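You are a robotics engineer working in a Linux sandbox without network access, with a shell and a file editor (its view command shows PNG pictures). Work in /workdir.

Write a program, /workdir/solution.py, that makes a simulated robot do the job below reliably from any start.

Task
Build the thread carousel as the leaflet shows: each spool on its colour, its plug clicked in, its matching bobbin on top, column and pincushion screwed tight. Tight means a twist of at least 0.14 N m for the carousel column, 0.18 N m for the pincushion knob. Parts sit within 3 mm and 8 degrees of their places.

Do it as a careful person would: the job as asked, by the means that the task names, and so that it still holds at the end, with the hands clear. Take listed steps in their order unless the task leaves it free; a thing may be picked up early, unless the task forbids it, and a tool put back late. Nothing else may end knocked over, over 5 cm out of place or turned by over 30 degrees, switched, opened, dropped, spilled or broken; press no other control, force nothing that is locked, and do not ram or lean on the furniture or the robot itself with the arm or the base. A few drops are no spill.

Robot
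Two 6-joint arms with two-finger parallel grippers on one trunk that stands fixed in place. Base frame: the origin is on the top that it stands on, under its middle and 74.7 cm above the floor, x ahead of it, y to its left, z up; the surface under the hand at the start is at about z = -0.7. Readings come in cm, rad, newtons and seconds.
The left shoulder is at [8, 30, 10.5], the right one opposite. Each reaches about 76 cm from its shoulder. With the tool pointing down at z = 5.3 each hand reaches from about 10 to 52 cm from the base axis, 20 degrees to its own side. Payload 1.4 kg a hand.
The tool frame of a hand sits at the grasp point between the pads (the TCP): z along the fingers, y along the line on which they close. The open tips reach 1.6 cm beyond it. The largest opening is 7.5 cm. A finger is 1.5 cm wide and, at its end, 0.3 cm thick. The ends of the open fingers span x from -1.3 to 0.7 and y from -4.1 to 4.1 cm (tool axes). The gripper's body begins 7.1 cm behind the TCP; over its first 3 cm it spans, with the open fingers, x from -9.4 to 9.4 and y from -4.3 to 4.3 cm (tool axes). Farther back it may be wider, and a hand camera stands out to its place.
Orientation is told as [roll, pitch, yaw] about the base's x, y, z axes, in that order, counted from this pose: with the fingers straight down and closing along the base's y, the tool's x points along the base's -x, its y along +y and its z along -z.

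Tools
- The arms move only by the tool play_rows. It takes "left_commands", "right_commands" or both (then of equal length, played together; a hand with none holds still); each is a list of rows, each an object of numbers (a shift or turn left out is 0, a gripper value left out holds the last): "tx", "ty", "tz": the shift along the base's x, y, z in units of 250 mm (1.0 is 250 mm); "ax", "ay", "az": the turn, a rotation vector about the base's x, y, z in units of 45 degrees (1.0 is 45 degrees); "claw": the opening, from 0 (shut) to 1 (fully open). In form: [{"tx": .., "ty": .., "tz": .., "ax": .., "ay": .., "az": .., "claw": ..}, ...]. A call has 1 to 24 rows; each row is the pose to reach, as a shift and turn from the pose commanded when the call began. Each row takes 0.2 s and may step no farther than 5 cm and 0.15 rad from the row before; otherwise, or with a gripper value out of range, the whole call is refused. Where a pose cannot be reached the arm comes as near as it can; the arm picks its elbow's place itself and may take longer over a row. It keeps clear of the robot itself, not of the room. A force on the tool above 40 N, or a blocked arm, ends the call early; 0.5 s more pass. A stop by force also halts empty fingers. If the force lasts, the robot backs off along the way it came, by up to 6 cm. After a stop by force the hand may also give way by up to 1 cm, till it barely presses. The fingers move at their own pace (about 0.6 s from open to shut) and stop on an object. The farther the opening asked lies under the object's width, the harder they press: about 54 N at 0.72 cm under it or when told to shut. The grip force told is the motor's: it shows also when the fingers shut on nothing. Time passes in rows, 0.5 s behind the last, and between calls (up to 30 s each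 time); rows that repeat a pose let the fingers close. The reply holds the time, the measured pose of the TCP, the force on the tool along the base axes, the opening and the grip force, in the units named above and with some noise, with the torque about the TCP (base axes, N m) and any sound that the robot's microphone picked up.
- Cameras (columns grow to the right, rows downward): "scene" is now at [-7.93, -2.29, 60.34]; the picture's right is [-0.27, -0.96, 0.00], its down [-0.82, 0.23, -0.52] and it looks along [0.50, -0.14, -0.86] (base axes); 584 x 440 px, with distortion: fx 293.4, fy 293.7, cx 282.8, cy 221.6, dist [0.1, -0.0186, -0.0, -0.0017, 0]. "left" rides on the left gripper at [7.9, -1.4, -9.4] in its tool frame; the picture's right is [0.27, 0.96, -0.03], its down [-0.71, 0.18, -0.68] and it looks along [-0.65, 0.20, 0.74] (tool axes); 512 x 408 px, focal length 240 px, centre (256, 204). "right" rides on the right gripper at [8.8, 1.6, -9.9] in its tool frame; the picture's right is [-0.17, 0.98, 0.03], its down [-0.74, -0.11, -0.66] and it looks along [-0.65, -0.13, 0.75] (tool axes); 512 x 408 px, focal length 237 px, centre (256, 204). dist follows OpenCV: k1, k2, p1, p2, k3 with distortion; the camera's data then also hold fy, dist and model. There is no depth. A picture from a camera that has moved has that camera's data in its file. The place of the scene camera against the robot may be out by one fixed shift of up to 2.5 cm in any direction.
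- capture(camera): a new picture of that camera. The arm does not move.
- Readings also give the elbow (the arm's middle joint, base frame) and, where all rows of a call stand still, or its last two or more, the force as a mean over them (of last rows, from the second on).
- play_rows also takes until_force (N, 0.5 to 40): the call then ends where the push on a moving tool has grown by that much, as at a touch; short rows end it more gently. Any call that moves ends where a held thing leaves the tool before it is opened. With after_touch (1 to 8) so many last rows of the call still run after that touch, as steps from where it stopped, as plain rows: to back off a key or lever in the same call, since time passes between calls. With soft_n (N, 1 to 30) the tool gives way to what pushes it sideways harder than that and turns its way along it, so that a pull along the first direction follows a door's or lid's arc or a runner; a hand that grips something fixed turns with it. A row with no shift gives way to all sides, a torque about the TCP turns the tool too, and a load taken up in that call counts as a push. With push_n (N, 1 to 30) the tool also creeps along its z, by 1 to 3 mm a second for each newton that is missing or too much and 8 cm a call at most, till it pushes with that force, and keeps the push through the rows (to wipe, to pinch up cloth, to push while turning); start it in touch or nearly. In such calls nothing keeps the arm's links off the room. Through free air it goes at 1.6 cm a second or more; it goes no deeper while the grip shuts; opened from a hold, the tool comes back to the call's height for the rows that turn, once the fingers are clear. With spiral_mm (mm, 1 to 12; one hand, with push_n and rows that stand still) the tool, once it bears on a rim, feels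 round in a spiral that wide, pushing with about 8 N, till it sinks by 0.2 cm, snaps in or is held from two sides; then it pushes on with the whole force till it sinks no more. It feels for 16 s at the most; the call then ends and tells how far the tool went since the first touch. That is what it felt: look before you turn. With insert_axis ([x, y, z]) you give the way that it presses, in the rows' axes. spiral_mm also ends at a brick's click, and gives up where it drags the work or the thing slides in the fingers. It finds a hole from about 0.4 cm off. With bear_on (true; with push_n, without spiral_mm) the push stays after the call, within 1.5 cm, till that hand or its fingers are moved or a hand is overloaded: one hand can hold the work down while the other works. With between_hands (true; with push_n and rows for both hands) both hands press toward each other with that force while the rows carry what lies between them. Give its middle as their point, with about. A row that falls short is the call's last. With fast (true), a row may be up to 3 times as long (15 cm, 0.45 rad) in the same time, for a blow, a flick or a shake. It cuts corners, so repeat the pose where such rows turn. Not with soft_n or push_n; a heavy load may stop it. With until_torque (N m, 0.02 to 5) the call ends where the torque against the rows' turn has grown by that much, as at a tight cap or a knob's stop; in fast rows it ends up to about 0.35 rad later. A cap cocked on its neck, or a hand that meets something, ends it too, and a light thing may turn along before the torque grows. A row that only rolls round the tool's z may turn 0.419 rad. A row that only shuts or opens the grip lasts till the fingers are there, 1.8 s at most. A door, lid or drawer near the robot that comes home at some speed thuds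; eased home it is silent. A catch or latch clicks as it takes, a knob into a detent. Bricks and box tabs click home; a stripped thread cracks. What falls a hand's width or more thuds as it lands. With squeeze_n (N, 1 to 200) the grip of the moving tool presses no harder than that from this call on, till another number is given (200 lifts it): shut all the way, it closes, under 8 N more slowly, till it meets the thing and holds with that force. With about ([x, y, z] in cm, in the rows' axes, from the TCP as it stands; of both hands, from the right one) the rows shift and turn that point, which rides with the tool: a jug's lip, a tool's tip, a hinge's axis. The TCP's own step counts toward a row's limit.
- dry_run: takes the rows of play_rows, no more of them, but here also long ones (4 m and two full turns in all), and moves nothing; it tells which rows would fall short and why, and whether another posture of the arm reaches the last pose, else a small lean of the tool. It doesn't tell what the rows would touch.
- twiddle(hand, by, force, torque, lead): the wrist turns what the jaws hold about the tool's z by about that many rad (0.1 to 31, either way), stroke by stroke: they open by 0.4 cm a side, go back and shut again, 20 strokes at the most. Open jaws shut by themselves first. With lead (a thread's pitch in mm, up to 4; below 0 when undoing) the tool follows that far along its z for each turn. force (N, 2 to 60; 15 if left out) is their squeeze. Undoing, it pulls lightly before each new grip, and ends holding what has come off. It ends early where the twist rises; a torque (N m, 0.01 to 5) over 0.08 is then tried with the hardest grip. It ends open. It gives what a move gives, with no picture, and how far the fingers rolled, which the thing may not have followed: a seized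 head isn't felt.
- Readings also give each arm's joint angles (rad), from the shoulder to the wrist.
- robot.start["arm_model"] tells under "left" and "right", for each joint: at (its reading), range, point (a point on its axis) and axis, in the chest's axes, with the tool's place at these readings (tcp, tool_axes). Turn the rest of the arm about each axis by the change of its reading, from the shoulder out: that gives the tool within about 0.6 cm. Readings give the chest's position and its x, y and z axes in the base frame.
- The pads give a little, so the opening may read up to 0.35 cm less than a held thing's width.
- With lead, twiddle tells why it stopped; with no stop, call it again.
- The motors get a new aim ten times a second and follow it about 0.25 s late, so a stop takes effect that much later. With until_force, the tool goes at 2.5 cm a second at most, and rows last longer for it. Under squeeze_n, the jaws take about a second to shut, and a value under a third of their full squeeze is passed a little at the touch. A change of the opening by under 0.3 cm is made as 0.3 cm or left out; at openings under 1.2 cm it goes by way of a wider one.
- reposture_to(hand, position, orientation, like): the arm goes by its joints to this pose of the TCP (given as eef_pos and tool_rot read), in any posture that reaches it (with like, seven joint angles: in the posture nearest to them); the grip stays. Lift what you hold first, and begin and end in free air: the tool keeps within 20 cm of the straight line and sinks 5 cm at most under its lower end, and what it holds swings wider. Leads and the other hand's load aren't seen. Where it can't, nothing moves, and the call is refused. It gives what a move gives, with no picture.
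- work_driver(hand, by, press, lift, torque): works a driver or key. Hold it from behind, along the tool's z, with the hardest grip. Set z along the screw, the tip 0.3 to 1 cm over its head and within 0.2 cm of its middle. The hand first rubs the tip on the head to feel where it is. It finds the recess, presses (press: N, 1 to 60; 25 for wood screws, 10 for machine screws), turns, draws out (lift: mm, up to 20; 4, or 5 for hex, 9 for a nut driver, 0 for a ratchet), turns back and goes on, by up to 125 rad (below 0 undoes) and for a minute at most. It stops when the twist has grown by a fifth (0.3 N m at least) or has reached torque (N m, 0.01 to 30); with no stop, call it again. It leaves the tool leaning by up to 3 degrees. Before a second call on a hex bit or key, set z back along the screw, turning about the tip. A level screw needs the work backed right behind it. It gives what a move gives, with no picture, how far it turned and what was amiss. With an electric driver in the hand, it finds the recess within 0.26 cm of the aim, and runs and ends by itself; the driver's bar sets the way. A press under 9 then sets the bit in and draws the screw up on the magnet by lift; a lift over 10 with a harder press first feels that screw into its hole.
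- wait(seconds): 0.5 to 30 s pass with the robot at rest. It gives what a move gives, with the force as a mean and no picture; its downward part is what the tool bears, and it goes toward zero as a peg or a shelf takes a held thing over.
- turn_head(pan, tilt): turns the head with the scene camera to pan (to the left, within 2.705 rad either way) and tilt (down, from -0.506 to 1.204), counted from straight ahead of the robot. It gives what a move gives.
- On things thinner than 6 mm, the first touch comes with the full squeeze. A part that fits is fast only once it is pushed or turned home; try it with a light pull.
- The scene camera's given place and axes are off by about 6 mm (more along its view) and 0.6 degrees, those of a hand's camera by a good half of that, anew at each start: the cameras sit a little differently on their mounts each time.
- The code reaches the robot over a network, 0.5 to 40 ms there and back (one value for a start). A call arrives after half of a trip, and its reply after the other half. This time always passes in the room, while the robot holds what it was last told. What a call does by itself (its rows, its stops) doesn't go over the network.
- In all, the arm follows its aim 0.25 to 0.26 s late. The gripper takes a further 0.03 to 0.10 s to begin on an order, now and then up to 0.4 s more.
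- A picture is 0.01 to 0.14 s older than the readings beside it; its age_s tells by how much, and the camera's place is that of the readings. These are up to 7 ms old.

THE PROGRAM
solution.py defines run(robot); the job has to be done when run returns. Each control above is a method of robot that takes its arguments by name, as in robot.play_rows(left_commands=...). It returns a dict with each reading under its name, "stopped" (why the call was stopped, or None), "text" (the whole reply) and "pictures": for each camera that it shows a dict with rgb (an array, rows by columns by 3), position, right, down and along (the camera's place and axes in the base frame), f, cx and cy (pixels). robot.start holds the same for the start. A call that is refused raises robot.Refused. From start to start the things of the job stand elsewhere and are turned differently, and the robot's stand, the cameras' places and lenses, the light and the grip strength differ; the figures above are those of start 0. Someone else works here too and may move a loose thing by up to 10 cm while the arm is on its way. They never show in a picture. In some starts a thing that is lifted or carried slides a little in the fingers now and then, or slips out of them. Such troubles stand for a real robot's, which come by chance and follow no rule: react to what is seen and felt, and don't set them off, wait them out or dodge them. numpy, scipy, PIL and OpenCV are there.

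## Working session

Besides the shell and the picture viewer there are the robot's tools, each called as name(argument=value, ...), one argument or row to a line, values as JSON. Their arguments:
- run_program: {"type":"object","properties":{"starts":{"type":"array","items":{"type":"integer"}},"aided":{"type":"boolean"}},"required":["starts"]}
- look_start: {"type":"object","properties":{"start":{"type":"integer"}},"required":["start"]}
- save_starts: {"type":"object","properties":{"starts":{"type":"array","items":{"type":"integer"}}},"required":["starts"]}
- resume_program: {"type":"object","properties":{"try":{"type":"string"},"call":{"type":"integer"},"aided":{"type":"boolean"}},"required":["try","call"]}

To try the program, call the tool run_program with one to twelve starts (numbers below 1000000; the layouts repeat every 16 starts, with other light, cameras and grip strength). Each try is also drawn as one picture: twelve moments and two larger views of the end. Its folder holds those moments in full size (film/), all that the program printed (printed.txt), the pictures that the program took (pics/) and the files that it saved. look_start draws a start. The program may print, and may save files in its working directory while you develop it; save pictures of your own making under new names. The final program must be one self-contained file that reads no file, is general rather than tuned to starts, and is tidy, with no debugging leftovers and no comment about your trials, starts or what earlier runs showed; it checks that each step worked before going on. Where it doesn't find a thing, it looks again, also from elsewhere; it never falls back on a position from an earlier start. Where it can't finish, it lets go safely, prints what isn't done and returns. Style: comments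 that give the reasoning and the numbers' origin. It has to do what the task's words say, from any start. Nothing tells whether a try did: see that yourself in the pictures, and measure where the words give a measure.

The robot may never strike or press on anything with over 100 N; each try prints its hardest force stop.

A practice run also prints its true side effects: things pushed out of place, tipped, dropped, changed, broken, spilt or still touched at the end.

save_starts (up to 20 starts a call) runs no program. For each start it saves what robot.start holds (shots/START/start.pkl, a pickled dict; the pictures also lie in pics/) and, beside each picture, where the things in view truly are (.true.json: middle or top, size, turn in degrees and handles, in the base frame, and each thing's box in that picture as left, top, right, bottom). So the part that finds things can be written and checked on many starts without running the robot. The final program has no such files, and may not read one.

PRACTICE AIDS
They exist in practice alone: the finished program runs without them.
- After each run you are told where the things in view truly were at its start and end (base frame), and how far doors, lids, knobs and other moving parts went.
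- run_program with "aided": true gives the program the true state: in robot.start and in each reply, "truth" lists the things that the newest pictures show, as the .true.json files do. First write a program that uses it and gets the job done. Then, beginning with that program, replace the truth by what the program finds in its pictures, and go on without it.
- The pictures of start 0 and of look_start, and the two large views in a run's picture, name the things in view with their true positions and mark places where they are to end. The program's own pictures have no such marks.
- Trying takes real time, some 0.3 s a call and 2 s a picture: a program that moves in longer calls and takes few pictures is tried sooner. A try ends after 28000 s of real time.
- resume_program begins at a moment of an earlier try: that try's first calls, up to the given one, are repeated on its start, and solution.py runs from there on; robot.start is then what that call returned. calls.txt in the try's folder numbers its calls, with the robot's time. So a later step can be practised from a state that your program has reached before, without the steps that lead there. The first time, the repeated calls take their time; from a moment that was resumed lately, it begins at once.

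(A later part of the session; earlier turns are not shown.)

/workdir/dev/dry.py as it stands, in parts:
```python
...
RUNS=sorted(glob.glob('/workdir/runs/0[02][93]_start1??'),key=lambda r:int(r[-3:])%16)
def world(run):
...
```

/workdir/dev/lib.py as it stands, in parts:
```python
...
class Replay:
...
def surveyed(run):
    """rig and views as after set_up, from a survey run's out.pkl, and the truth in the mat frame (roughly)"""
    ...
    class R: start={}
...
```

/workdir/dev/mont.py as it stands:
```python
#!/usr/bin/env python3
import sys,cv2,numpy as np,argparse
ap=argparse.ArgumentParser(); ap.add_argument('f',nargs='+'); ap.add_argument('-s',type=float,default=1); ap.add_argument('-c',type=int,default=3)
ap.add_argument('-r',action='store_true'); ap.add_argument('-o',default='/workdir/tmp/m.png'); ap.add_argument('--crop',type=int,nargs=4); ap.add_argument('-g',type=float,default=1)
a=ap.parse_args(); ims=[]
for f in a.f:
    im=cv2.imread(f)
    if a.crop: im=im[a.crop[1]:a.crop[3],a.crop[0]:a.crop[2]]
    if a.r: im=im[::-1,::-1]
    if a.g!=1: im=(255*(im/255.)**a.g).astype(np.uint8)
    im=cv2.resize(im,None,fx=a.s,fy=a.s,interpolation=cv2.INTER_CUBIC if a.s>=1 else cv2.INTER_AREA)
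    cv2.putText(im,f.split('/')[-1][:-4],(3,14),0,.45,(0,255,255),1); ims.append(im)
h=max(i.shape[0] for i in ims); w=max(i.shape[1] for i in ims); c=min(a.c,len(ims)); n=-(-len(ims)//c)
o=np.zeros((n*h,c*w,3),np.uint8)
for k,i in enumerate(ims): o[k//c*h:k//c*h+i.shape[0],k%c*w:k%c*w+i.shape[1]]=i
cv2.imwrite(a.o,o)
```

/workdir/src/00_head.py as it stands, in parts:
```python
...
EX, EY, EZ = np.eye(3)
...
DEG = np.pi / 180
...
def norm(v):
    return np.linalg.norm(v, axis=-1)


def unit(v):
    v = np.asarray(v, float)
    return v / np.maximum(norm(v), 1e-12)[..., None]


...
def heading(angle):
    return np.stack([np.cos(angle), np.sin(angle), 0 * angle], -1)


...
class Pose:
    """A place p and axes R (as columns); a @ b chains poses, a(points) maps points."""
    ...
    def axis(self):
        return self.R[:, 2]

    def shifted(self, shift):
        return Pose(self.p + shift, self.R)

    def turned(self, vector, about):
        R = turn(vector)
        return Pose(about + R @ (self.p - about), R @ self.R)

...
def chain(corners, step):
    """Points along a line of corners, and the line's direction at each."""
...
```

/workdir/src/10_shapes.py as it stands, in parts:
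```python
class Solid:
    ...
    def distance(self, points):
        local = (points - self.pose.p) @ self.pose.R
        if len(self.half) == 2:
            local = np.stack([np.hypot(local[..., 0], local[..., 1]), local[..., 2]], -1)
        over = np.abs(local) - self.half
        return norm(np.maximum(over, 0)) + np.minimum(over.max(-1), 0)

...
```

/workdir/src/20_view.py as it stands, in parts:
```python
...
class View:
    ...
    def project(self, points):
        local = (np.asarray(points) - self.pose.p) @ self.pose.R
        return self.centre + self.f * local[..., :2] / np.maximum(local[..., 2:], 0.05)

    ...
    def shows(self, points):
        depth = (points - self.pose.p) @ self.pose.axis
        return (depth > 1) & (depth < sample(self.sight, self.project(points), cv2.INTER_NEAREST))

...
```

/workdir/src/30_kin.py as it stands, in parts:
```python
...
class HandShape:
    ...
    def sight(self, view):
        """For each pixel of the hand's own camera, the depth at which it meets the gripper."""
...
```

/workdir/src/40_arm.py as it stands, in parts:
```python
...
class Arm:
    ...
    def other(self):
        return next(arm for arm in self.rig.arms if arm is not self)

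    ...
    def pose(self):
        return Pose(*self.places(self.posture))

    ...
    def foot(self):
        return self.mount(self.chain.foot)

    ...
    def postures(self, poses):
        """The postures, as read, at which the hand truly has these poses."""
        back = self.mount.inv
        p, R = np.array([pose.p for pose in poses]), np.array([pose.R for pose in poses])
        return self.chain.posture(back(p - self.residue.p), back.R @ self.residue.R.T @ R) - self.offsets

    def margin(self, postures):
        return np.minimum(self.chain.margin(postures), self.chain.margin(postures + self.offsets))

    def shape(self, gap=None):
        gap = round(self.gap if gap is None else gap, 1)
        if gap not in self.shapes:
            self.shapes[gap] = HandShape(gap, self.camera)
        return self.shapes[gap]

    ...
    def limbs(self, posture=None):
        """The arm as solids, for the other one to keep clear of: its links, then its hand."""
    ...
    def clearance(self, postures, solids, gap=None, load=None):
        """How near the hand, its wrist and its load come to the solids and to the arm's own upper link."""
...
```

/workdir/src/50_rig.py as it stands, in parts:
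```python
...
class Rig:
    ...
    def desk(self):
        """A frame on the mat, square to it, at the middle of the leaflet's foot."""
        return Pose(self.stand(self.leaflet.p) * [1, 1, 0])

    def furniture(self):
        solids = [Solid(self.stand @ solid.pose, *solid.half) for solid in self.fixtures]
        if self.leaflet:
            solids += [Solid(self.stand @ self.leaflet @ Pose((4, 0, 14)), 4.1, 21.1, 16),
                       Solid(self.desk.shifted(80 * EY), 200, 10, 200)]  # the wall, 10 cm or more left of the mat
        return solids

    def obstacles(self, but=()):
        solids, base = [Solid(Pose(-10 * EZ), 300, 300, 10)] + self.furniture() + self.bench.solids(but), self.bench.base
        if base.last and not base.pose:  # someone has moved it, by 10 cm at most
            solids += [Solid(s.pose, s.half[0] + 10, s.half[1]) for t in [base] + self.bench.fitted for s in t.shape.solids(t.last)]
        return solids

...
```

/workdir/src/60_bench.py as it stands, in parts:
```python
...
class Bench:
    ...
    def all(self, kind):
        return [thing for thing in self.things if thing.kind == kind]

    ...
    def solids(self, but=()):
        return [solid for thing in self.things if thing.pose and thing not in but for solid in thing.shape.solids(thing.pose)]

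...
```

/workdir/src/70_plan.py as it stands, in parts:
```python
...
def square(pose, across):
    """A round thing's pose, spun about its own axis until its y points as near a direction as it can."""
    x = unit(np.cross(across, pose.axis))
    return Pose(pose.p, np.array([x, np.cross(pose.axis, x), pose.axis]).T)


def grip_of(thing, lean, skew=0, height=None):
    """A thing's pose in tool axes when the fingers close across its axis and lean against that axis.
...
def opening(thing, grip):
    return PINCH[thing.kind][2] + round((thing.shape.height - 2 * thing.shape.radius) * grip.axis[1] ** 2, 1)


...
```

```bash
cd /workdir && W=125 dev/n 025 'at grasp|gap |sighted|carousel 0.[6-9]|follow .* 0.[6-9][0-9]* \[|grip .* 0\.[6-9][0-9]* 0|CHECK|turned' | awk '!/align/ || (k++%1==0)' | grep -v 'align 0 \[[^]]* [23]\.[0-9]*\]' | tail -n +1 | cut -d' ' -f1,3- | head -170
```

```text
[9 plan plug 3.056 right .483 .606 -110.0 .0 [12.83 12.39 .85]
[33 plan plug 1.791 left .878 .913 -60.0 .0 None
[50 align 0 [-.03 .16 -.04] [-. -. 1.] [-.04 .11 -.01]
[53 align 0 [.01 .13 -.08] [. . 1.] [-.09 .06 .03]
[55 align 0 [.05 .06 .07] [-. . 1.] [.01 .1 -.02]
[57 lower 0 [. .26 .4] 1.0 [-.7, -1.4, 5.2]
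[60 press .627 right
[69 height red plug .531 .698
[73 push 12 .39 [1.0, .1, 10.9] [.04 -.19 -.28] []
[74 reply play_rows None {'heard': 'snap'}
[74 push 17 .39 [.8, 2.7, 13.6] [.1 -.17 -.72] ['snap']
[78 height red plug .624 .115
[82 plan plug 3.138 right .63 .615 80.0 .0 [26.16 -34.59 .85]
[95 grip plug .585 .577 [-.03 .01 -.02] [.02 .33 .1] 1.65
[104 plan plug 1.769 right .738 1.031 -65.0 .0 None
[120 grip plug .517 .543 [. .01 .] [.02 1.24 -.04] 1.62
[122 align 0 [.05 -.04 -.01] [. .01 1.] [.02 -.03 .06]
[124 lower 0 [-.03 -.17 .35] 1.0 [.3, 3.1, 5.9]
[127 press .671 left
[133 height yellow plug .712 .625
[137 push 12 .39 [-1.1, -.4, 9.3] [.04 . -.07] []
[138 push 17 .39 [3.0, -2.5, 11.7] [. . -.4] []
[139 reply play_rows None {'heard': 'snap'}
[139 push 22 .39 [.4, -1.1, 16.2] [-.04 -.05 -.61] ['snap']
[143 height yellow plug .682 .076
[148 plan plug 2.791 right 1.005 1.786 60.0 .0 None
[151 follow plug .467 [-. -.01 -.] .444 True
[153 follow plug .458 [-.07 .04 -.] .627 True
[162 align 0 [.03 -.12 .02] [-.01 .01 1.] [-.12 -.04 -.07]
[164 align 0 [.05 .04 .03] [.01 . 1.] [-.1 .03 -.08]
[166 lower 0 [.12 -.03 .43] 1.0 [.2, -1.5, 7.6]
[169 press .662 left
[175 height green plug .715 .497
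[179 push 12 .39 [1.0, -2.3, 10.7] [.04 .14 -.11] []
[180 reply play_rows None {'heard': 'snap'}
[180 push 17 .39 [-.9, 1.2, 10.3] [-.03 .11 -.53] ['snap']
[184 height green plug .739 .092
[189 plan plug 3.02 right .423 .71 -110.0 .0 [32.68 -40.02 .85]
[201 grip plug .455 .455 [.01 -.01 .01] [-.19 1.03 -.53] 1.62
[208 plan plug 1.729 right .879 .85 -60.0 .0 None
[221 grip plug .534 .578 [-. . -.] [.51 1.88 -.88] 1.62
[224 align 0 [. -.06 -.1] [.01 -.01 1.] [-.03 -.09 .05]
[226 lower 0 [.08 -.2 .41] 1.0 [2.2, 3.3, 5.2]
[229 press .619 left
[235 height blue plug .784 .61
[239 push 12 .39 [-.7, -.1, 9.9] [.08 .01 -.27] []
[240 push 17 .39 [-.9, .0, 15.0] [.03 .03 -.41] []
[241 reply play_rows None {'heard': 'snap'}
[241 push 22 .39 [-1.3, 1.2, 16.8] [.05 .05 -.86] ['snap']
[245 height blue plug .715 .053
[245 plan red bobbin 1.061 left .476 .585 -20.0 .0 None
[262 align 0 [-.04 .03 .08] [. -. 1.] [-.04 . -.02]
[263 lower 0 [.04 .01 .72] .85 [.9, -.5, 1.8]
[264 lower 0 [.05 -.04 .19] .25 [.2, 1.9, -.8]
[267 height red bobbin .78 .048
[267 plan yellow bobbin .995 left .443 .552 -20.0 .0 None
[284 align 0 [.04 .11 -.04] [.01 -. 1.] [.02 .05 -.01]
[286 align 0 [.05 -.03 -.] [-. -. 1.] [.03 -.01 -.04]
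[287 lower 0 [-.02 -.06 .64] .85 [.2, .1, .3]
[288 lower 0 [.04 -.14 .03] .25 [.7, -1.4, 2.4]
[291 height yellow bobbin .774 .038
[291 plan green bobbin 1.031 left .411 .62 -10.0 .0 None
[306 align 0 [-.17 .04 -.06] [.01 . 1.] [-.04 -.08 .01]
[308 align 0 [.01 -.05 -.02] [.01 -. 1.] [. -.06 -.03]
[309 lower 0 [.03 -.27 1.33] .85 [-.3, .2, 5.2]
[310 lower .25 [.05 -.28 1.33] .85 [.5, .1, 4.0]
[313 align .2 [.07 .15 .03] [.01 .01 1.] [-.05 -.06 .02]
[316 grip green bobbin .591 .591 [. . .] [.13 .12 -.02] 1.93
[316 align .2 [.07 .08 .01] [. . 1.] [-.05 .01 -.06]
[318 align .2 [-. .02 -.02] [. -. 1.] [-.07 -.04 -.03]
[319 lower 0 [.09 -.07 1.32] .85 [.6, -2.5, 4.7]
[320 lower .25 [.15 -.06 1.31] .85 [.8, -2.1, 5.8]
[323 grip green bobbin .566 .566 [. . .] [-.01 .01 .] 1.93
[323 align -.2 [-.07 -.28 .07] [-. -. 1.] [-.03 -.04 -.02]
[326 align -.2 [.02 -.01 .05] [. . 1.] [-.05 . .01]
[327 lower 0 [.14 -.12 .67] .85 [.4, -1.9, 2.1]
[328 lower 0 [.14 -.21 .1] .25 [1.1, .3, .4]
[331 height green bobbin .752 .068
[331 plan blue bobbin .913 left .444 .469 -20.0 .0 None
[338 follow blue bobbin .046 [.23 .64 .] .0 True
[338 SETBACK the blue bobbin is not where it was
[341 SEEK blue bobbin 1 (np.float64(.9267933983927743), array([25.05, 28.53, .59]), array([-., ., 1.])) [34.26 27.39 .5
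[341 plan blue bobbin .929 left .459 .469 -20.0 .0 None
[356 align 0 [.01 .03 .04] [-. -. 1.] [.03 -.16 -.08]
[357 lower 0 [-.05 -.06 .75] .85 [.8, .0, .7]
[358 lower 0 [. . .15] .25 [.7, -1.1, 2.6]
[361 height blue bobbin .768 .027
[361 plan thimble 1.439 right .697 .743 .0 .0 None
[369 follow thimble .561 [.02 . -.] .0 True
[375 align 0 [.22 -.22 1.73] [.01 -.01 1.] [-.09 -.09 .27]
[378 SLID thimble .165 .514 [.28 .09 .25] [-1.36 -24.65 .55] 1.68
[378 align 0 [-.01 .07 -.14] [-.4 -.13 .91] [.24 -.1 .43]
[379 lower 0 [2.51 3.03 -.47] 1.1 [-6.6, -5.3, -.7]
[382 carousel .379 [.62 -.18 .01] [-. .04 -.33] True
[382 SETBACK the carousel is not where it was
[389 SEEK base 1 (np.float64(.7598913363078569), array([22.53, 1.8 , .]), array([., -., 1.])) [22.51 1.81 .]
[390 height thimble .6 -1.365
[390 plan dish 1.014 right .526 .488 -20.0 .0 None
[407 align 0 [-.07 -.13 -.18] [. . 1.] [-.01 -.08 .03]
[409 UNSETTLED [-.02 -.12 -.25]
[410 align 0 [-.01 -.17 -.26] [. .01 1.] [.02 -.04 .01]
[412 UNSETTLED [-.06 -.12 -.26]
[413 align 0 [-.04 -.11 -.26] [. .01 1.] [.05 -.1 .01]
[414 lower 0 [. -.04 .45] 1.0 [-1.2, .1, -1.2]
[415 lower 0 [.06 -.01 .01] .25 [1.5, 3.0, 3.3]
[418 height dish .785 -.072
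[418 plan knob .934 right .443 .491 -20.0 .0 None
[434 align 0 [-.15 -.05 .] [.01 .02 1.] 
[436 align 0 [-.09 .07 -.06] [. -. 1.] 
[438 align 0 [-.01 .01 -.1] [. -. 1.] 
[439 lower 0 [-.02 .04 .72] .9 [.4, 1.7, 2.9]
[441 stroke left [-.17 . -.98] 180.0
[450 height knob .828 .767
[454 height knob .895 .719
[474 height knob .898 .517
[494 height knob .908 .333
[514 height knob .907 .153
[532 tighten .206 [-.09, -.08, .21] [2. -14. 13. -4. 20. 36.]
[533 tighten .322 [-.08, -.14, .4] [-1. -13. 13. 6. 23. 40.]
[534 tighten .323 [-.09, -.18, .37] [-3. -13. 12. 8. 23. 43.]
[535 tighten .429 [-.09, -.16, .5] [-3. -12. 12. 8. 23. 51.]
[536 reply play_rows None {'left hand out of reach, approached as far as the arm can': "row 1 (row 1: the arm can't ta
[536 SETBACK the left arm stopped: row 1 (row 1: the arm can't take that pose from this posture; short by .0 cm and .0
[537 stroke left [-.17 . -.98] 195.0
[541 height knob .899 .041
[544 height knob .886 .006
[547 reply play_rows stopped in row 3 (left hand): the torque grew by the amount asked; the commanded pose is now the 
[549 tighten .199 [.26, .09, .23] [-1. -11. 9. -13. -4. 32.]
[550 tighten .271 [.19, .16, .25] [-1. -7. 5. -15. 4. 44.]
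[551 tighten .32 [.15, .02, .34] [-. -9. 5. -15. -6. 45.]
[552 tighten .366 [.16, .02, .32] [-. -9. 7. -17. 2. 56.]
[556 height knob .899 .03
```

```bash
cd /workdir && R=runs/025_start1; grep -E '^\[(36[1-9]|37[0-9]|38[0-2]|390) ' $R/notes.txt | sed 's/  */ /g' | cut -c1-130; ls $R/v03[6-9]* | xargs -n1 basename | tr '\n' ' '; python3 dev/mont.py $R/v0369.jpg $R/v0375.jpg $R/v0378.jpg $R/v0382.jpg $R/v0390.jpg $R/v0308.jpg -c 3 -s 0.8 --crop 200 0 840 560
```

```text
[361 978s] carousel 0.72 [ 0.07 -0.02 -0.05] [-0.24 0.08 -0.4 ] True
[361 978s] sighted blue bobbin 0.768 [-0.01 -0.01 0.03]
[361 978s] height blue bobbin 0.768 0.027
[361 978s] CHECKPOINT 616 thimble
[361 978s] plan thimble 1.439 right 0.697 0.743 0.0 0.0 None
[366 986s] follow thimble 0.708 [ 0. 0.01 -0. ] 0.0 True
[369 991s] follow thimble 0.561 [ 0.02 0. -0. ] 0.0 True
[370 994s] at grasp [0.05 0.04 0.09]
[371 994s] gap 1.68 53.7
[375 999s] carousel 0.818 [-0.09 0.13 0.1 ] [ 0.01 -0.17 0.57] True
[375 999s] grip thimble 0.652 0.654 [0.04 0.01 0.03] [-1.25 0.25 0. ] 1.68
[375 999s] align 0 [ 0.22 -0.22 1.73] [ 0.01 -0.01 1. ] [-0.09 -0.09 0.27]
[378 1005s] carousel 0.806 [0.02 0. 0.07] [-0.05 -0.15 0.03] True
[378 1005s] SLID thimble 0.165 0.514 [0.28 0.09 0.25] [ -1.36 -24.65 0.55] 1.68
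[378 1005s] align 0 [-0.01 0.07 -0.14] [-0.4 -0.13 0.91] [ 0.24 -0.1 0.43]
[379 1009s] lower 0 [ 2.51 3.03 -0.47] 1.1 [-6.6, -5.3, -0.7]
[382 1011s] carousel 0.379 [ 0.62 -0.18 0.01] [-0. 0.04 -0.33] True
[382 1011s] SETBACK the carousel is not where it was
[390 1022s] carousel 0.76 [-0.02 0.01 0.03] [ 0.06 -0.01 -0.19] True
[390 1022s] sighted thimble 0.6 [ 0. 0.01 -1.36]
[390 1022s] height thimble 0.6 -1.365
[390 1022s] CHECKPOINT 645 dish
[390 1022s] plan dish 1.014 right 0.526 0.488 -20.0 0.0 None
v0361.jpg v0366.jpg v0369.jpg v0375.jpg v0378.jpg v0382.jpg v0389.jpg v0390.jpg v0395.jpg v0397.jpg 
```

View /workdir/tmp/m.png

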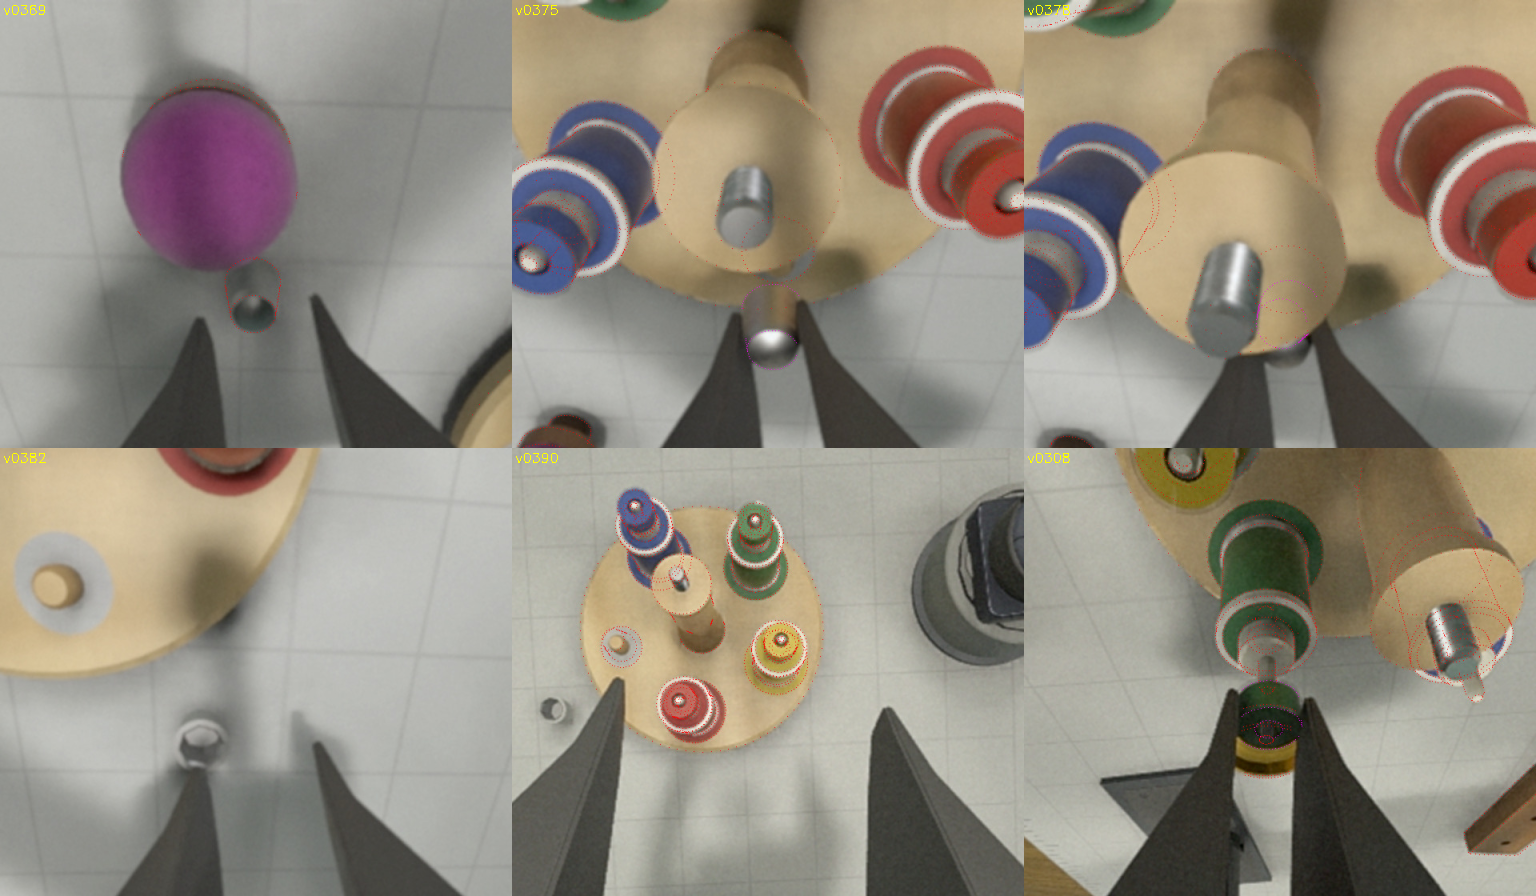

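```bash
cd /workdir && sed -n 1,175p src/20*
```

```text
# ---------------------------------------------------------------- pictures

FAR = 999.0


def sample(image, uv, mode=cv2.INTER_LINEAR):
    """An image's values at pixel places of any shape; zero outside it."""
    flat = uv.reshape(-1, uv.shape[-2] if uv.ndim > 1 else 1, 2).astype(np.float32)
    return cv2.remap(image, flat, None, mode).reshape(uv.shape[:-1] + image.shape[2:])


class View:
    """One picture with the camera's pose, and the fitting of known outlines to its edges."""

    def __init__(self, picture):
        self.picture, self.rgb = picture, np.asarray(picture['rgb'])
        self.f = picture['f']
        self.centre = np.array([picture['cx'], picture['cy']]) - 0.5  # counted from the first pixel's middle
        self.pose = Pose(picture['position'], Rotation.from_matrix(
            np.array([picture['right'], picture['down'], picture['along']]).T).as_matrix())
        if 'dist' in picture:
            lens = np.array([[self.f, 0, self.centre[0]], [0, picture['fy'], self.centre[1]], [0, 0, 1]])
            plain = lens.copy()
            plain[1, 1] = self.f
            self.rgb = cv2.undistort(self.rgb, lens, np.asarray(picture['dist'], float), None, plain)
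        self.image = cv2.GaussianBlur(self.rgb.astype(np.float32), (0, 0), 0.7)
        self.sight = self.frame()  # how far each pixel sees before something is in the way
        self.arm, self.posture, self.anchored = None, None, False  # anchored: its pose comes from the mat's lines
        self.open_mat, self.colour = None, None
        # Edges as doubled-angle vectors: an outline scores where edges run along it, and clutter cancels.
        # Their length saturates at about 2 % contrast a pixel, so that a part in shadow counts in full.
        gy, gx = np.gradient(self.image, axis=(0, 1))
        field = np.dstack([(gx * gx - gy * gy).mean(2), 2 * (gx * gy).mean(2)])
        faint = 0.8 + 0.016 * cv2.blur(self.image.mean(2), (5, 5))
        self.edges = field / (norm(field) + faint ** 2)[..., None]
        self.blurred = {0: self.edges}

    def frame(self):
        return np.pad(np.full(np.subtract(self.rgb.shape[:2], 6), FAR, np.float32), 3)

    def project(self, points):
        local = (np.asarray(points) - self.pose.p) @ self.pose.R
        return self.centre + self.f * local[..., :2] / np.maximum(local[..., 2:], 0.05)

    def rays(self, uv):
        """Directions through pixels, in the camera's own axes."""
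        return np.concatenate([(uv - self.centre) / self.f, np.ones(uv.shape[:-1] + (1,))], -1)

    def on_plane(self, uv, height):
        d = self.rays(uv) @ self.pose.R.T
        return self.pose.p + d * (height - self.pose.p[2]) / np.minimum(d[..., 2:], -1e-3)

    def grain(self, point):
        """The size of a pixel at a point, in cm."""
        return max((point - self.pose.p) @ self.pose.axis, 1.0) / self.f

    def shows(self, points):
        depth = (points - self.pose.p) @ self.pose.axis
        return (depth > 1) & (depth < sample(self.sight, self.project(points), cv2.INTER_NEAREST))

    def patch(self, points, grow=2):
        """The pixels that the hull of some points covers."""
        mask = np.zeros(self.sight.shape, np.uint8)
        depth = (points - self.pose.p) @ self.pose.axis - 1
        front = depth > 0
        if front.any():
            share = (depth[front, None] / (depth[front, None] - depth[~front]))[..., None]
            cuts = points[front, None] * (1 - share) + points[~front] * share  # where the hull passes the lens
            uv = self.project(np.vstack([points[front], cuts.reshape(-1, 3)]))
            hull = cv2.convexHull(np.round(uv).astype(np.int32))
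            cv2.fillConvexPoly(mask, hull, 1)
            cv2.polylines(mask, [hull], True, 1, 2 * grow + 1)
        return mask > 0

    def screen(self, points, depth=None, grow=1):
        """Notes that a body with these corners hides what is behind its middle."""
        mask = self.patch(points, grow)
        self.sight[mask] = np.minimum(self.sight[mask], depth or (points.mean(0) - self.pose.p) @ self.pose.axis + 0.5)

    def past_load(self):
        """The same picture, less what the thing in the hand hides."""
        view, arm = copy.copy(self), self.arm
        view.sight = self.sight.copy()
        for solid in arm.held.shape.solids(self.pose @ arm.camera.inv @ arm.grip) if arm.held else ():
            view.screen(solid.corners())
        return view

    def trace(self, shape, pose):
        """A shape's outline: its points in space and in the picture, and the picture's normals to it."""
        points, tangents = shape.outline(pose.inv(self.pose.p), self.grain(pose.p))
        points, tangents = pose(points), tangents @ pose.R.T
        uv = self.project(points)
        along = unit(self.project(points + 0.01 * tangents) - uv)
        return points, uv, along[:, ::-1] * [1, -1]

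    def share(self, shape, pose):
        """How much of a shape's outline is in sight."""
        if unit(pose.p - self.pose.p) @ self.pose.axis < 0.2:
            return 0
        points = self.trace(shape, pose)[0]
        return self.shows(points).mean() if len(points) else 0

    def scores(self, shape, pose, shifts=np.zeros((1, 3)), blur=0):
        """How well the outline lies on edges at each shift of the pose: near 0 by chance, 1 at best."""
        points, _, n = self.trace(shape, pose)
        if len(points) < 8:
            return np.zeros(len(shifts))
        if len(shifts) > 1:
            every = len(points) // 120 + 1
            points, n = points[::every], n[::every]
        if blur not in self.blurred:
            self.blurred[blur] = cv2.GaussianBlur(self.edges, (0, 0), blur)
        points = points + shifts[:, None]
        found, seen = sample(self.blurred[blur], self.project(points)), self.shows(points)
        agree = found[..., 0] * (n[:, 0] ** 2 - n[:, 1] ** 2) + found[..., 1] * 2 * n[:, 0] * n[:, 1]
        return (agree * seen).sum(1) / np.maximum(seen.sum(1), shape.least_seen * len(points))

    def search(self, shape, poses, shifts, blur=0):
        """Each pose at its best shift with its score, the best first."""
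        results = []
        for pose in poses:
            scores = self.scores(shape, pose, shifts, blur)
            results.append((scores.max(), pose.shifted(shifts[scores.argmax()])))
        return sorted(results, key=lambda result: -result[0])

    def colours(self, grey):
        """Each pixel's colour against the grey ones, as a complex number: its angle is the hue, its size the saturation."""
        colour = np.log(self.image + 6) @ np.exp(2j * np.pi / 3 * np.arange(3)).astype(np.complex64)
        return colour - complex(np.median(colour.real[grey]), np.median(colour.imag[grey]))

    def nearest_edges(self, uv, normals, reach):
        """How far along each normal the most likely edge lies (pixels), and how much it counts."""
        t = np.arange(-reach - 1, reach + 1.1, 0.5)
        profile = sample(self.image, uv[:, None] + t[:, None] * normals[:, None])
        slope = np.sqrt(((profile[:, 2:] - profile[:, :-2]) ** 2).mean(2))
        before, here, after, t = slope[:, :-2], slope[:, 1:-1], slope[:, 2:], t[2:-2]
        faint = 1.2 + 0.025 * profile.mean((1, 2))[:, None]
        worth = (here >= before) * (here > after) * here ** 2 / (here ** 2 + faint ** 2)
        pick = np.arange(len(uv)), (worth * here ** 0.3 * np.exp(-0.5 * (t / (0.7 * reach)) ** 2)).argmax(1)
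        bend = np.minimum(before[pick] - 2 * here[pick] + after[pick], -1e-6)
        offset = t[pick[1]] + np.clip(0.25 * (before[pick] - after[pick]) / bend, -0.25, 0.25)
        return offset, worth[pick]


def fit(views, shape, pose, spread, prior=None, axes=np.eye(3), reaches=(3, 2, 1.5, 1.5)):
    """Moves a pose until the shape's outline lies on the edges of the views.

    spread says how far the pose may be from the prior: three shifts (cm) and three turns (rad), in the given axes.
    """
    prior = prior or pose
    stiff = np.diag(1 / np.square(np.maximum(spread, 1e-4)))
    for reach in reaches:
        H = stiff.copy()
        g = stiff @ np.r_[(prior.p - pose.p) @ axes, turn_of(prior.R @ pose.R.T) @ axes]
        for view in views:
            points, uv, normals = view.trace(shape, pose)
            if len(points) < 8:
                continue
            offset, worth = view.nearest_edges(uv, normals, reach)
            # Cauchy weights; neighbouring points share their errors, so each counts as good to a pixel only.
            weight = view.shows(points) * worth / (1 + (offset / (0.35 * reach)) ** 2)
            local = (points - view.pose.p) @ view.pose.R
            depth = np.maximum(local[:, 2:], 0.05)
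            pull = np.c_[normals, -(normals * local[:, :2] / depth).sum(1)] * view.f / depth @ view.pose.R.T
            J = np.c_[pull @ axes, np.cross(points - pose.p, pull) @ axes]
            H += J.T @ (J * weight[:, None])
            g += J.T @ (weight * offset)
        step = np.linalg.solve(H, g)
        pose = Pose(pose.p + axes @ step[:3], turn(axes @ step[3:]) @ pose.R)
    return pose


# The mat is ruled in 5 cm squares. Its lines give a hand camera's true pose to about 0.2 mm and 0.1 degrees,
# which the arm's readings cannot. So the world frame is the mat's: axes along the lines, z = 0 on its face.
```

```bash
cd /workdir && cat > tmp/a.py <<'E'
import sys; sys.argv=['x']; __name__='x'
exec(open('/workdir/dev/dry.py').read())
for run in RUNS:
    L=int(run[-3:])%16
    if L not in (3,8,13): continue
    rig,paints=world(run); B=rig.bench
    print('L',L,'feet',[a.foot[:2] for a in rig.arms],'desk',rig.desk.p)
    for t in B.all('plug'):
        near=sorted([(min(s.distance(t.pose.p) for s in o.shape.solids(o.pose)),str(o),o.pose.p[:2]) for o in B.things if o is not t]+[(s.distance(t.pose.p),f'furn{k}',0) for k,s in enumerate(rig.furniture())],key=lambda x:x[0])[:3]
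        print(' ',t.pose.p[:2],t.pose.axis[:2],[round(float(norm(t.pose.p-a.foot))) for a in rig.arms],[(round(float(d),1),n,p) for d,n,p in near if d<6])
E
python3 tmp/a.py
```

```text
L 3 feet [array([ 2.16, 29.46]), array([  9.63, -30.94])] desk [50.24  4.01  0.  ]
  [ 14.   -19.34] [ 0.12 -0.99] [50, 12] [(1.6, 'furn4', 0)]
  [46.59 -2.77] [-0.97  0.24] [55, 46] [(2.0, 'furn6', 0), (3.8, 'knob', array([45.45, -8.52]))]
  [ 50.98 -21.2 ] [-0.13 -0.99] [70, 42] [(3.8, 'furn6', 0)]
  [20.69 14.88] [0.45 0.89] [24, 47] [(4.9, 'blue bobbin', array([22.77, 20.35]))]
L 8 feet [array([13.17, 28.24]), array([ -4.01, -29.31])] desk [ 50.34 -24.56   0.  ]
  [ 47.1  -49.12] [0.4  0.91] [84, 55] [(4.2, 'furn6', 0)]
  [ 19.29 -30.67] [ 0.91 -0.4 ] [59, 23] [(5.7, 'plug', array([ 24.83, -35.88]))]
  [ 24.83 -35.88] [-0.82  0.56] [65, 30] [(5.8, 'plug', array([ 19.29, -30.67]))]
  [ 10.98 -30.38] [-0.43 -0.9 ] [59, 15] []
L 13 feet [array([ 5.96, 29.77]), array([  6.16, -30.37])] desk [53.25 -1.09  0.  ]
  [14.32 -6.72] [ 0.96 -0.27] [37, 25] [(5.4, 'column', array([ 13.67, -13.64]))]
  [ 46.26 -26.81] [-0.28 -0.95] [69, 40] [(3.6, 'plug', array([ 45.1 , -31.33])), (5.5, 'block', array([ 32.96, -28.19]))]
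  [ 45.1  -31.33] [0.96 0.25] [73, 39] [(2.8, 'plug', array([ 46.26, -26.81]))]
  [ 13.33 -29.2 ] [-0.29  0.95] [59, 7] [(2.1, 'furn5', 0), (3.0, 'furn4', 0)]
```

```bash
cd /workdir && cat > tmp/a.py <<'E'
import sys; sys.argv=['x']; __name__='x'
exec(open('/workdir/dev/dry.py').read())
ims=[]
for run in RUNS:
    L=int(run[-3:])%16
    if L not in (3,8,13): continue
    rig,paints=world(run); B=rig.bench
    for k in {3:(0,1),8:(0,),13:(3,)}[L]:
        t=B.all('plug')[k]; print('L',L,t.pose.p)
        solids=rig.obstacles([t])
        for arm in rig.arms:
            res=[]; around=solids[1:]+arm.other.limbs(arm.other.rest)
            for skew in (0,15,-15,30,-30,45,-45,90):
              for bank in (0,15,-15,30,-30):
                H=[];K=[]
                for lean in range(-160,161,10):
                  if abs(lean)<20: continue
                  g=grip_of(t,lean,skew)
                  for s in (1,-1):
                    fr=square(t.pose,s*unit(np.cross(EZ,t.pose.axis))); fr=fr.turned(bank*DEG*fr.axis,fr.p)
                    h=fr@g.inv
                    if h.axis[2]<-.2: H.append(h);K.append((skew,bank,lean))
                q=arm.postures(H); q2=arm.postures([h.shifted(3*EZ) for h in H]); m=np.minimum(arm.margin(q),arm.margin(q2))
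                gap=opening(t,g)
                c=arm.clearance(q,around,gap); c2=arm.clearance(q2,around,gap); u=arm.clearance(q,solids[:1],gap)
                res+=[(min(c[i],c2[i]),m[i],u[i],K[i]) for i in range(len(H)) if m[i]>.06 and u[i]>-.35]
            res.sort(key=lambda r:-r[0])
            f=lambda R:[f'{r[0]:.1f} m{r[1]:.2f} u{r[2]:.2f} {r[3]}' for r in R[:3]]
            if res: print(' ',arm.side,len(res),f(res),'\n     bank0',f([r for r in res if r[3][1]==0]),'\n     skew0',f([r for r in res if r[3][0]==0]))
    _,views,T=surveyed(run)
    for k in {3:(0,1),8:(0,),13:(3,)}[L]:
        t=B.all('plug')[k]
        vs=sorted([v for v in views if v.shows(t.pose.p[None])[0]],key=lambda v:norm(v.pose.p-t.pose.p))[:2]
        for v in vs:
            uv=v.project(t.pose.p); ims.append(cv2.resize(cv2.getRectSubPix(v.rgb[...,::-1].copy(),(150,150),tuple(uv)),None,fx=2.4,fy=2.4,interpolation=cv2.INTER_CUBIC))
while len(ims)%4: ims.append(ims[0]*0)
cv2.imwrite('tmp/m.png',np.vstack([np.hstack(ims[i:i+4]) for i in range(0,len(ims),4)]))
E
python3 tmp/a.py
```

```text
L 3 [ 14.   -19.34   0.85]
  left 53 ['-0.2 m0.97 u-0.30 (30, 15, -140)', '-0.2 m0.85 u-0.24 (30, 15, -130)', '-0.3 m0.93 u-0.03 (15, 0, -140)'] 
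     bank0 ['-0.3 m0.93 u-0.03 (15, 0, -140)', '-0.3 m1.17 u0.02 (0, 0, -140)', '-0.3 m0.99 u0.07 (0, 0, -130)'] 
     skew0 ['-0.3 m1.17 u0.02 (0, 0, -140)', '-0.3 m0.99 u0.07 (0, 0, -130)', '-0.4 m0.73 u-0.32 (0, 15, -120)']
  right 175 ['0.5 m0.36 u-0.31 (-45, 30, 110)', '0.5 m0.31 u-0.27 (-45, 30, 120)', '0.5 m0.35 u0.09 (-45, 15, 110)'] 
     bank0 ['0.4 m0.30 u0.08 (-45, 0, 110)', '-0.1 m0.22 u0.01 (-45, 0, 120)', '-0.3 m0.22 u0.07 (-30, 0, 120)'] 
     skew0 ['-0.2 m0.18 u-0.27 (0, -15, 120)', '-0.2 m0.25 u-0.20 (0, -15, 110)', '-0.3 m0.12 u-0.32 (0, -15, 130)']
L 3 [46.59 -2.77  0.85]
  left 62 ['1.3 m0.47 u-0.35 (15, 15, 70)', '0.8 m0.53 u-0.34 (0, 15, 70)', '0.8 m0.25 u0.12 (0, 0, 70)'] 
     bank0 ['0.8 m0.25 u0.12 (0, 0, 70)', '0.7 m0.29 u0.07 (-15, 0, 70)', '0.6 m0.57 u0.01 (15, 0, 60)'] 
     skew0 ['0.8 m0.53 u-0.34 (0, 15, 70)', '0.8 m0.25 u0.12 (0, 0, 70)', '-1.5 m0.68 u0.06 (0, 0, 60)']
  right 156 ['1.3 m0.25 u-0.35 (15, 15, 70)', '0.9 m0.56 u0.12 (0, 0, 70)', '0.9 m0.37 u0.21 (0, 0, 80)'] 
     bank0 ['0.9 m0.56 u0.12 (0, 0, 70)', '0.9 m0.37 u0.21 (0, 0, 80)', '0.7 m0.44 u0.07 (-15, 0, 70)'] 
     skew0 ['0.9 m0.56 u0.12 (0, 0, 70)', '0.9 m0.37 u0.21 (0, 0, 80)', '0.8 m0.12 u-0.34 (0, 15, 70)']
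L 8 [ 47.1  -49.12   0.85]
  right 76 ['3.0 m0.08 u-0.14 (15, -15, 90)', '2.7 m0.26 u-0.23 (0, -15, -110)', '2.6 m0.26 u-0.15 (0, -15, 90)'] 
     bank0 ['0.9 m0.14 u-0.10 (45, 0, 60)', '0.8 m0.52 u-0.20 (90, 0, 60)', '0.8 m0.52 u-0.20 (90, 0, -120)'] 
     skew0 ['2.7 m0.26 u-0.23 (0, -15, -110)', '2.6 m0.26 u-0.15 (0, -15, 90)', '2.4 m0.23 u-0.32 (0, -15, -120)']
L 13 [ 13.33 -29.2    0.85]
  left 14 ['-3.0 m0.71 u-0.09 (-30, 0, 50)', '-3.4 m0.68 u-0.04 (15, 0, 50)', '-3.6 m0.77 u-0.04 (-15, 0, 50)'] 
     bank0 ['-3.0 m0.71 u-0.09 (-30, 0, 50)', '-3.4 m0.68 u-0.04 (15, 0, 50)', '-3.6 m0.77 u-0.04 (-15, 0, 50)'] 
     skew0 ['-3.8 m0.76 u0.01 (0, 0, 50)', '-4.7 m0.37 u0.06 (0, 0, 60)']
  right 42 ['0.2 m0.30 u-0.25 (45, 15, 90)', '0.2 m0.29 u-0.33 (45, 15, 100)', '0.1 m0.29 u0.01 (45, 0, 120)'] 
     bank0 ['0.1 m0.29 u0.01 (45, 0, 120)', '-0.0 m0.26 u0.05 (15, 0, 140)', '-0.1 m0.29 u0.08 (15, 0, 130)'] 
     skew0 ['0.0 m0.26 u-0.32 (0, 15, 130)', '-0.2 m0.29 u0.10 (0, 0, 140)', '-0.7 m0.12 u-0.32 (0, 15, -120)']
```

View /workdir/tmp/m.png

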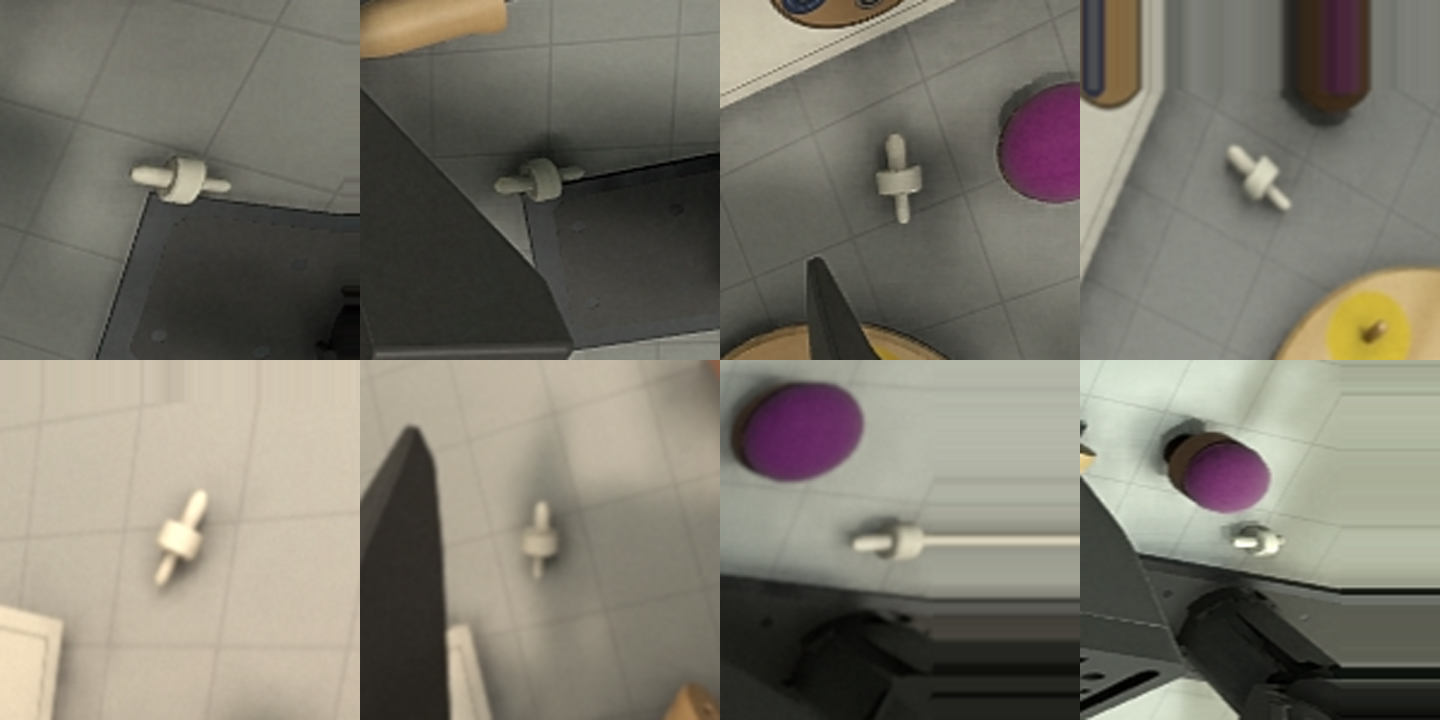

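```bash
cd /workdir && cat > tmp/a.py <<'E'
import sys; sys.argv=['x']; __name__='x'
exec(open('/workdir/dev/dry.py').read())
ims=[]; C=[]
for run in RUNS:
    rig,views,T=surveyed(run)
    for a in rig.arms:
        for v in views:
            p=a.foot+3*EZ; uv=v.project(p); d=(p-v.pose.p)@v.pose.axis
            if d>5 and 60<uv[0]<450 and 50<uv[1]<330 and a.shape().sight(v)[int(uv[1]),int(uv[0])]>100: C.append((d,rig,a,v,run))
C.sort(key=lambda c:c[0]); print([(round(c[0]),c[4][-3:],c[2].side,c[3].arm.side) for c in C[:30]]); print(a.chain.shoulder,a.chain.lengths,a.chain.foot,a.foot,rig.stand.p)
for d,rig,a,v,run in C[:4]+[c for c in C if c[2] is not c[3].arm][:2]:
    im=cv2.resize((255*(v.rgb[...,::-1]/255)**.55).astype(np.uint8),None,fx=2.5,fy=2.5,interpolation=cv2.INTER_CUBIC)
    F=rig.stand@Pose(a.chain.foot)
    def line(P,c): cv2.polylines(im,[np.round((v.project(F(np.array(P,float)))+.5)*2.5).astype(np.int32)],True,c,1)
    line([(4.2,11,0),(4.2,-11,0),(-4.2,-11,0),(-4.2,11,0)],(0,0,255))
    for z,r in ((0,3.5),(5,3.5),(10,5.2)): line(r*heading(np.arange(36)*10*DEG)+z*EZ,(0,255,0))
    uv=(v.project(F(2*EZ))+.5)*2.5; ims.append(cv2.getRectSubPix(im,(500,440),tuple(uv)))
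cv2.imwrite('tmp/m.png',np.vstack([np.hstack(ims[i:i+3]) for i in range(0,6,3)]))
E
python3 tmp/a.py
```

```text
[(31, '141', 'left', 'left'), (32, '128', 'right', 'right'), (34, '139', 'right', 'right'), (37, '158', 'left', 'left'), (39, '141', 'left', 'right'), (41, '159', 'left', 'right'), (41, '128', 'right', 'left'), (41, '149', 'left', 'right')]
(2.000097854285269+10.51j) [26.41 25.23  7.4 ] [  6.   -29.98   0.  ] [ 14.18 -26.76   0.3 ] [2.88 1.66 0.07]
```

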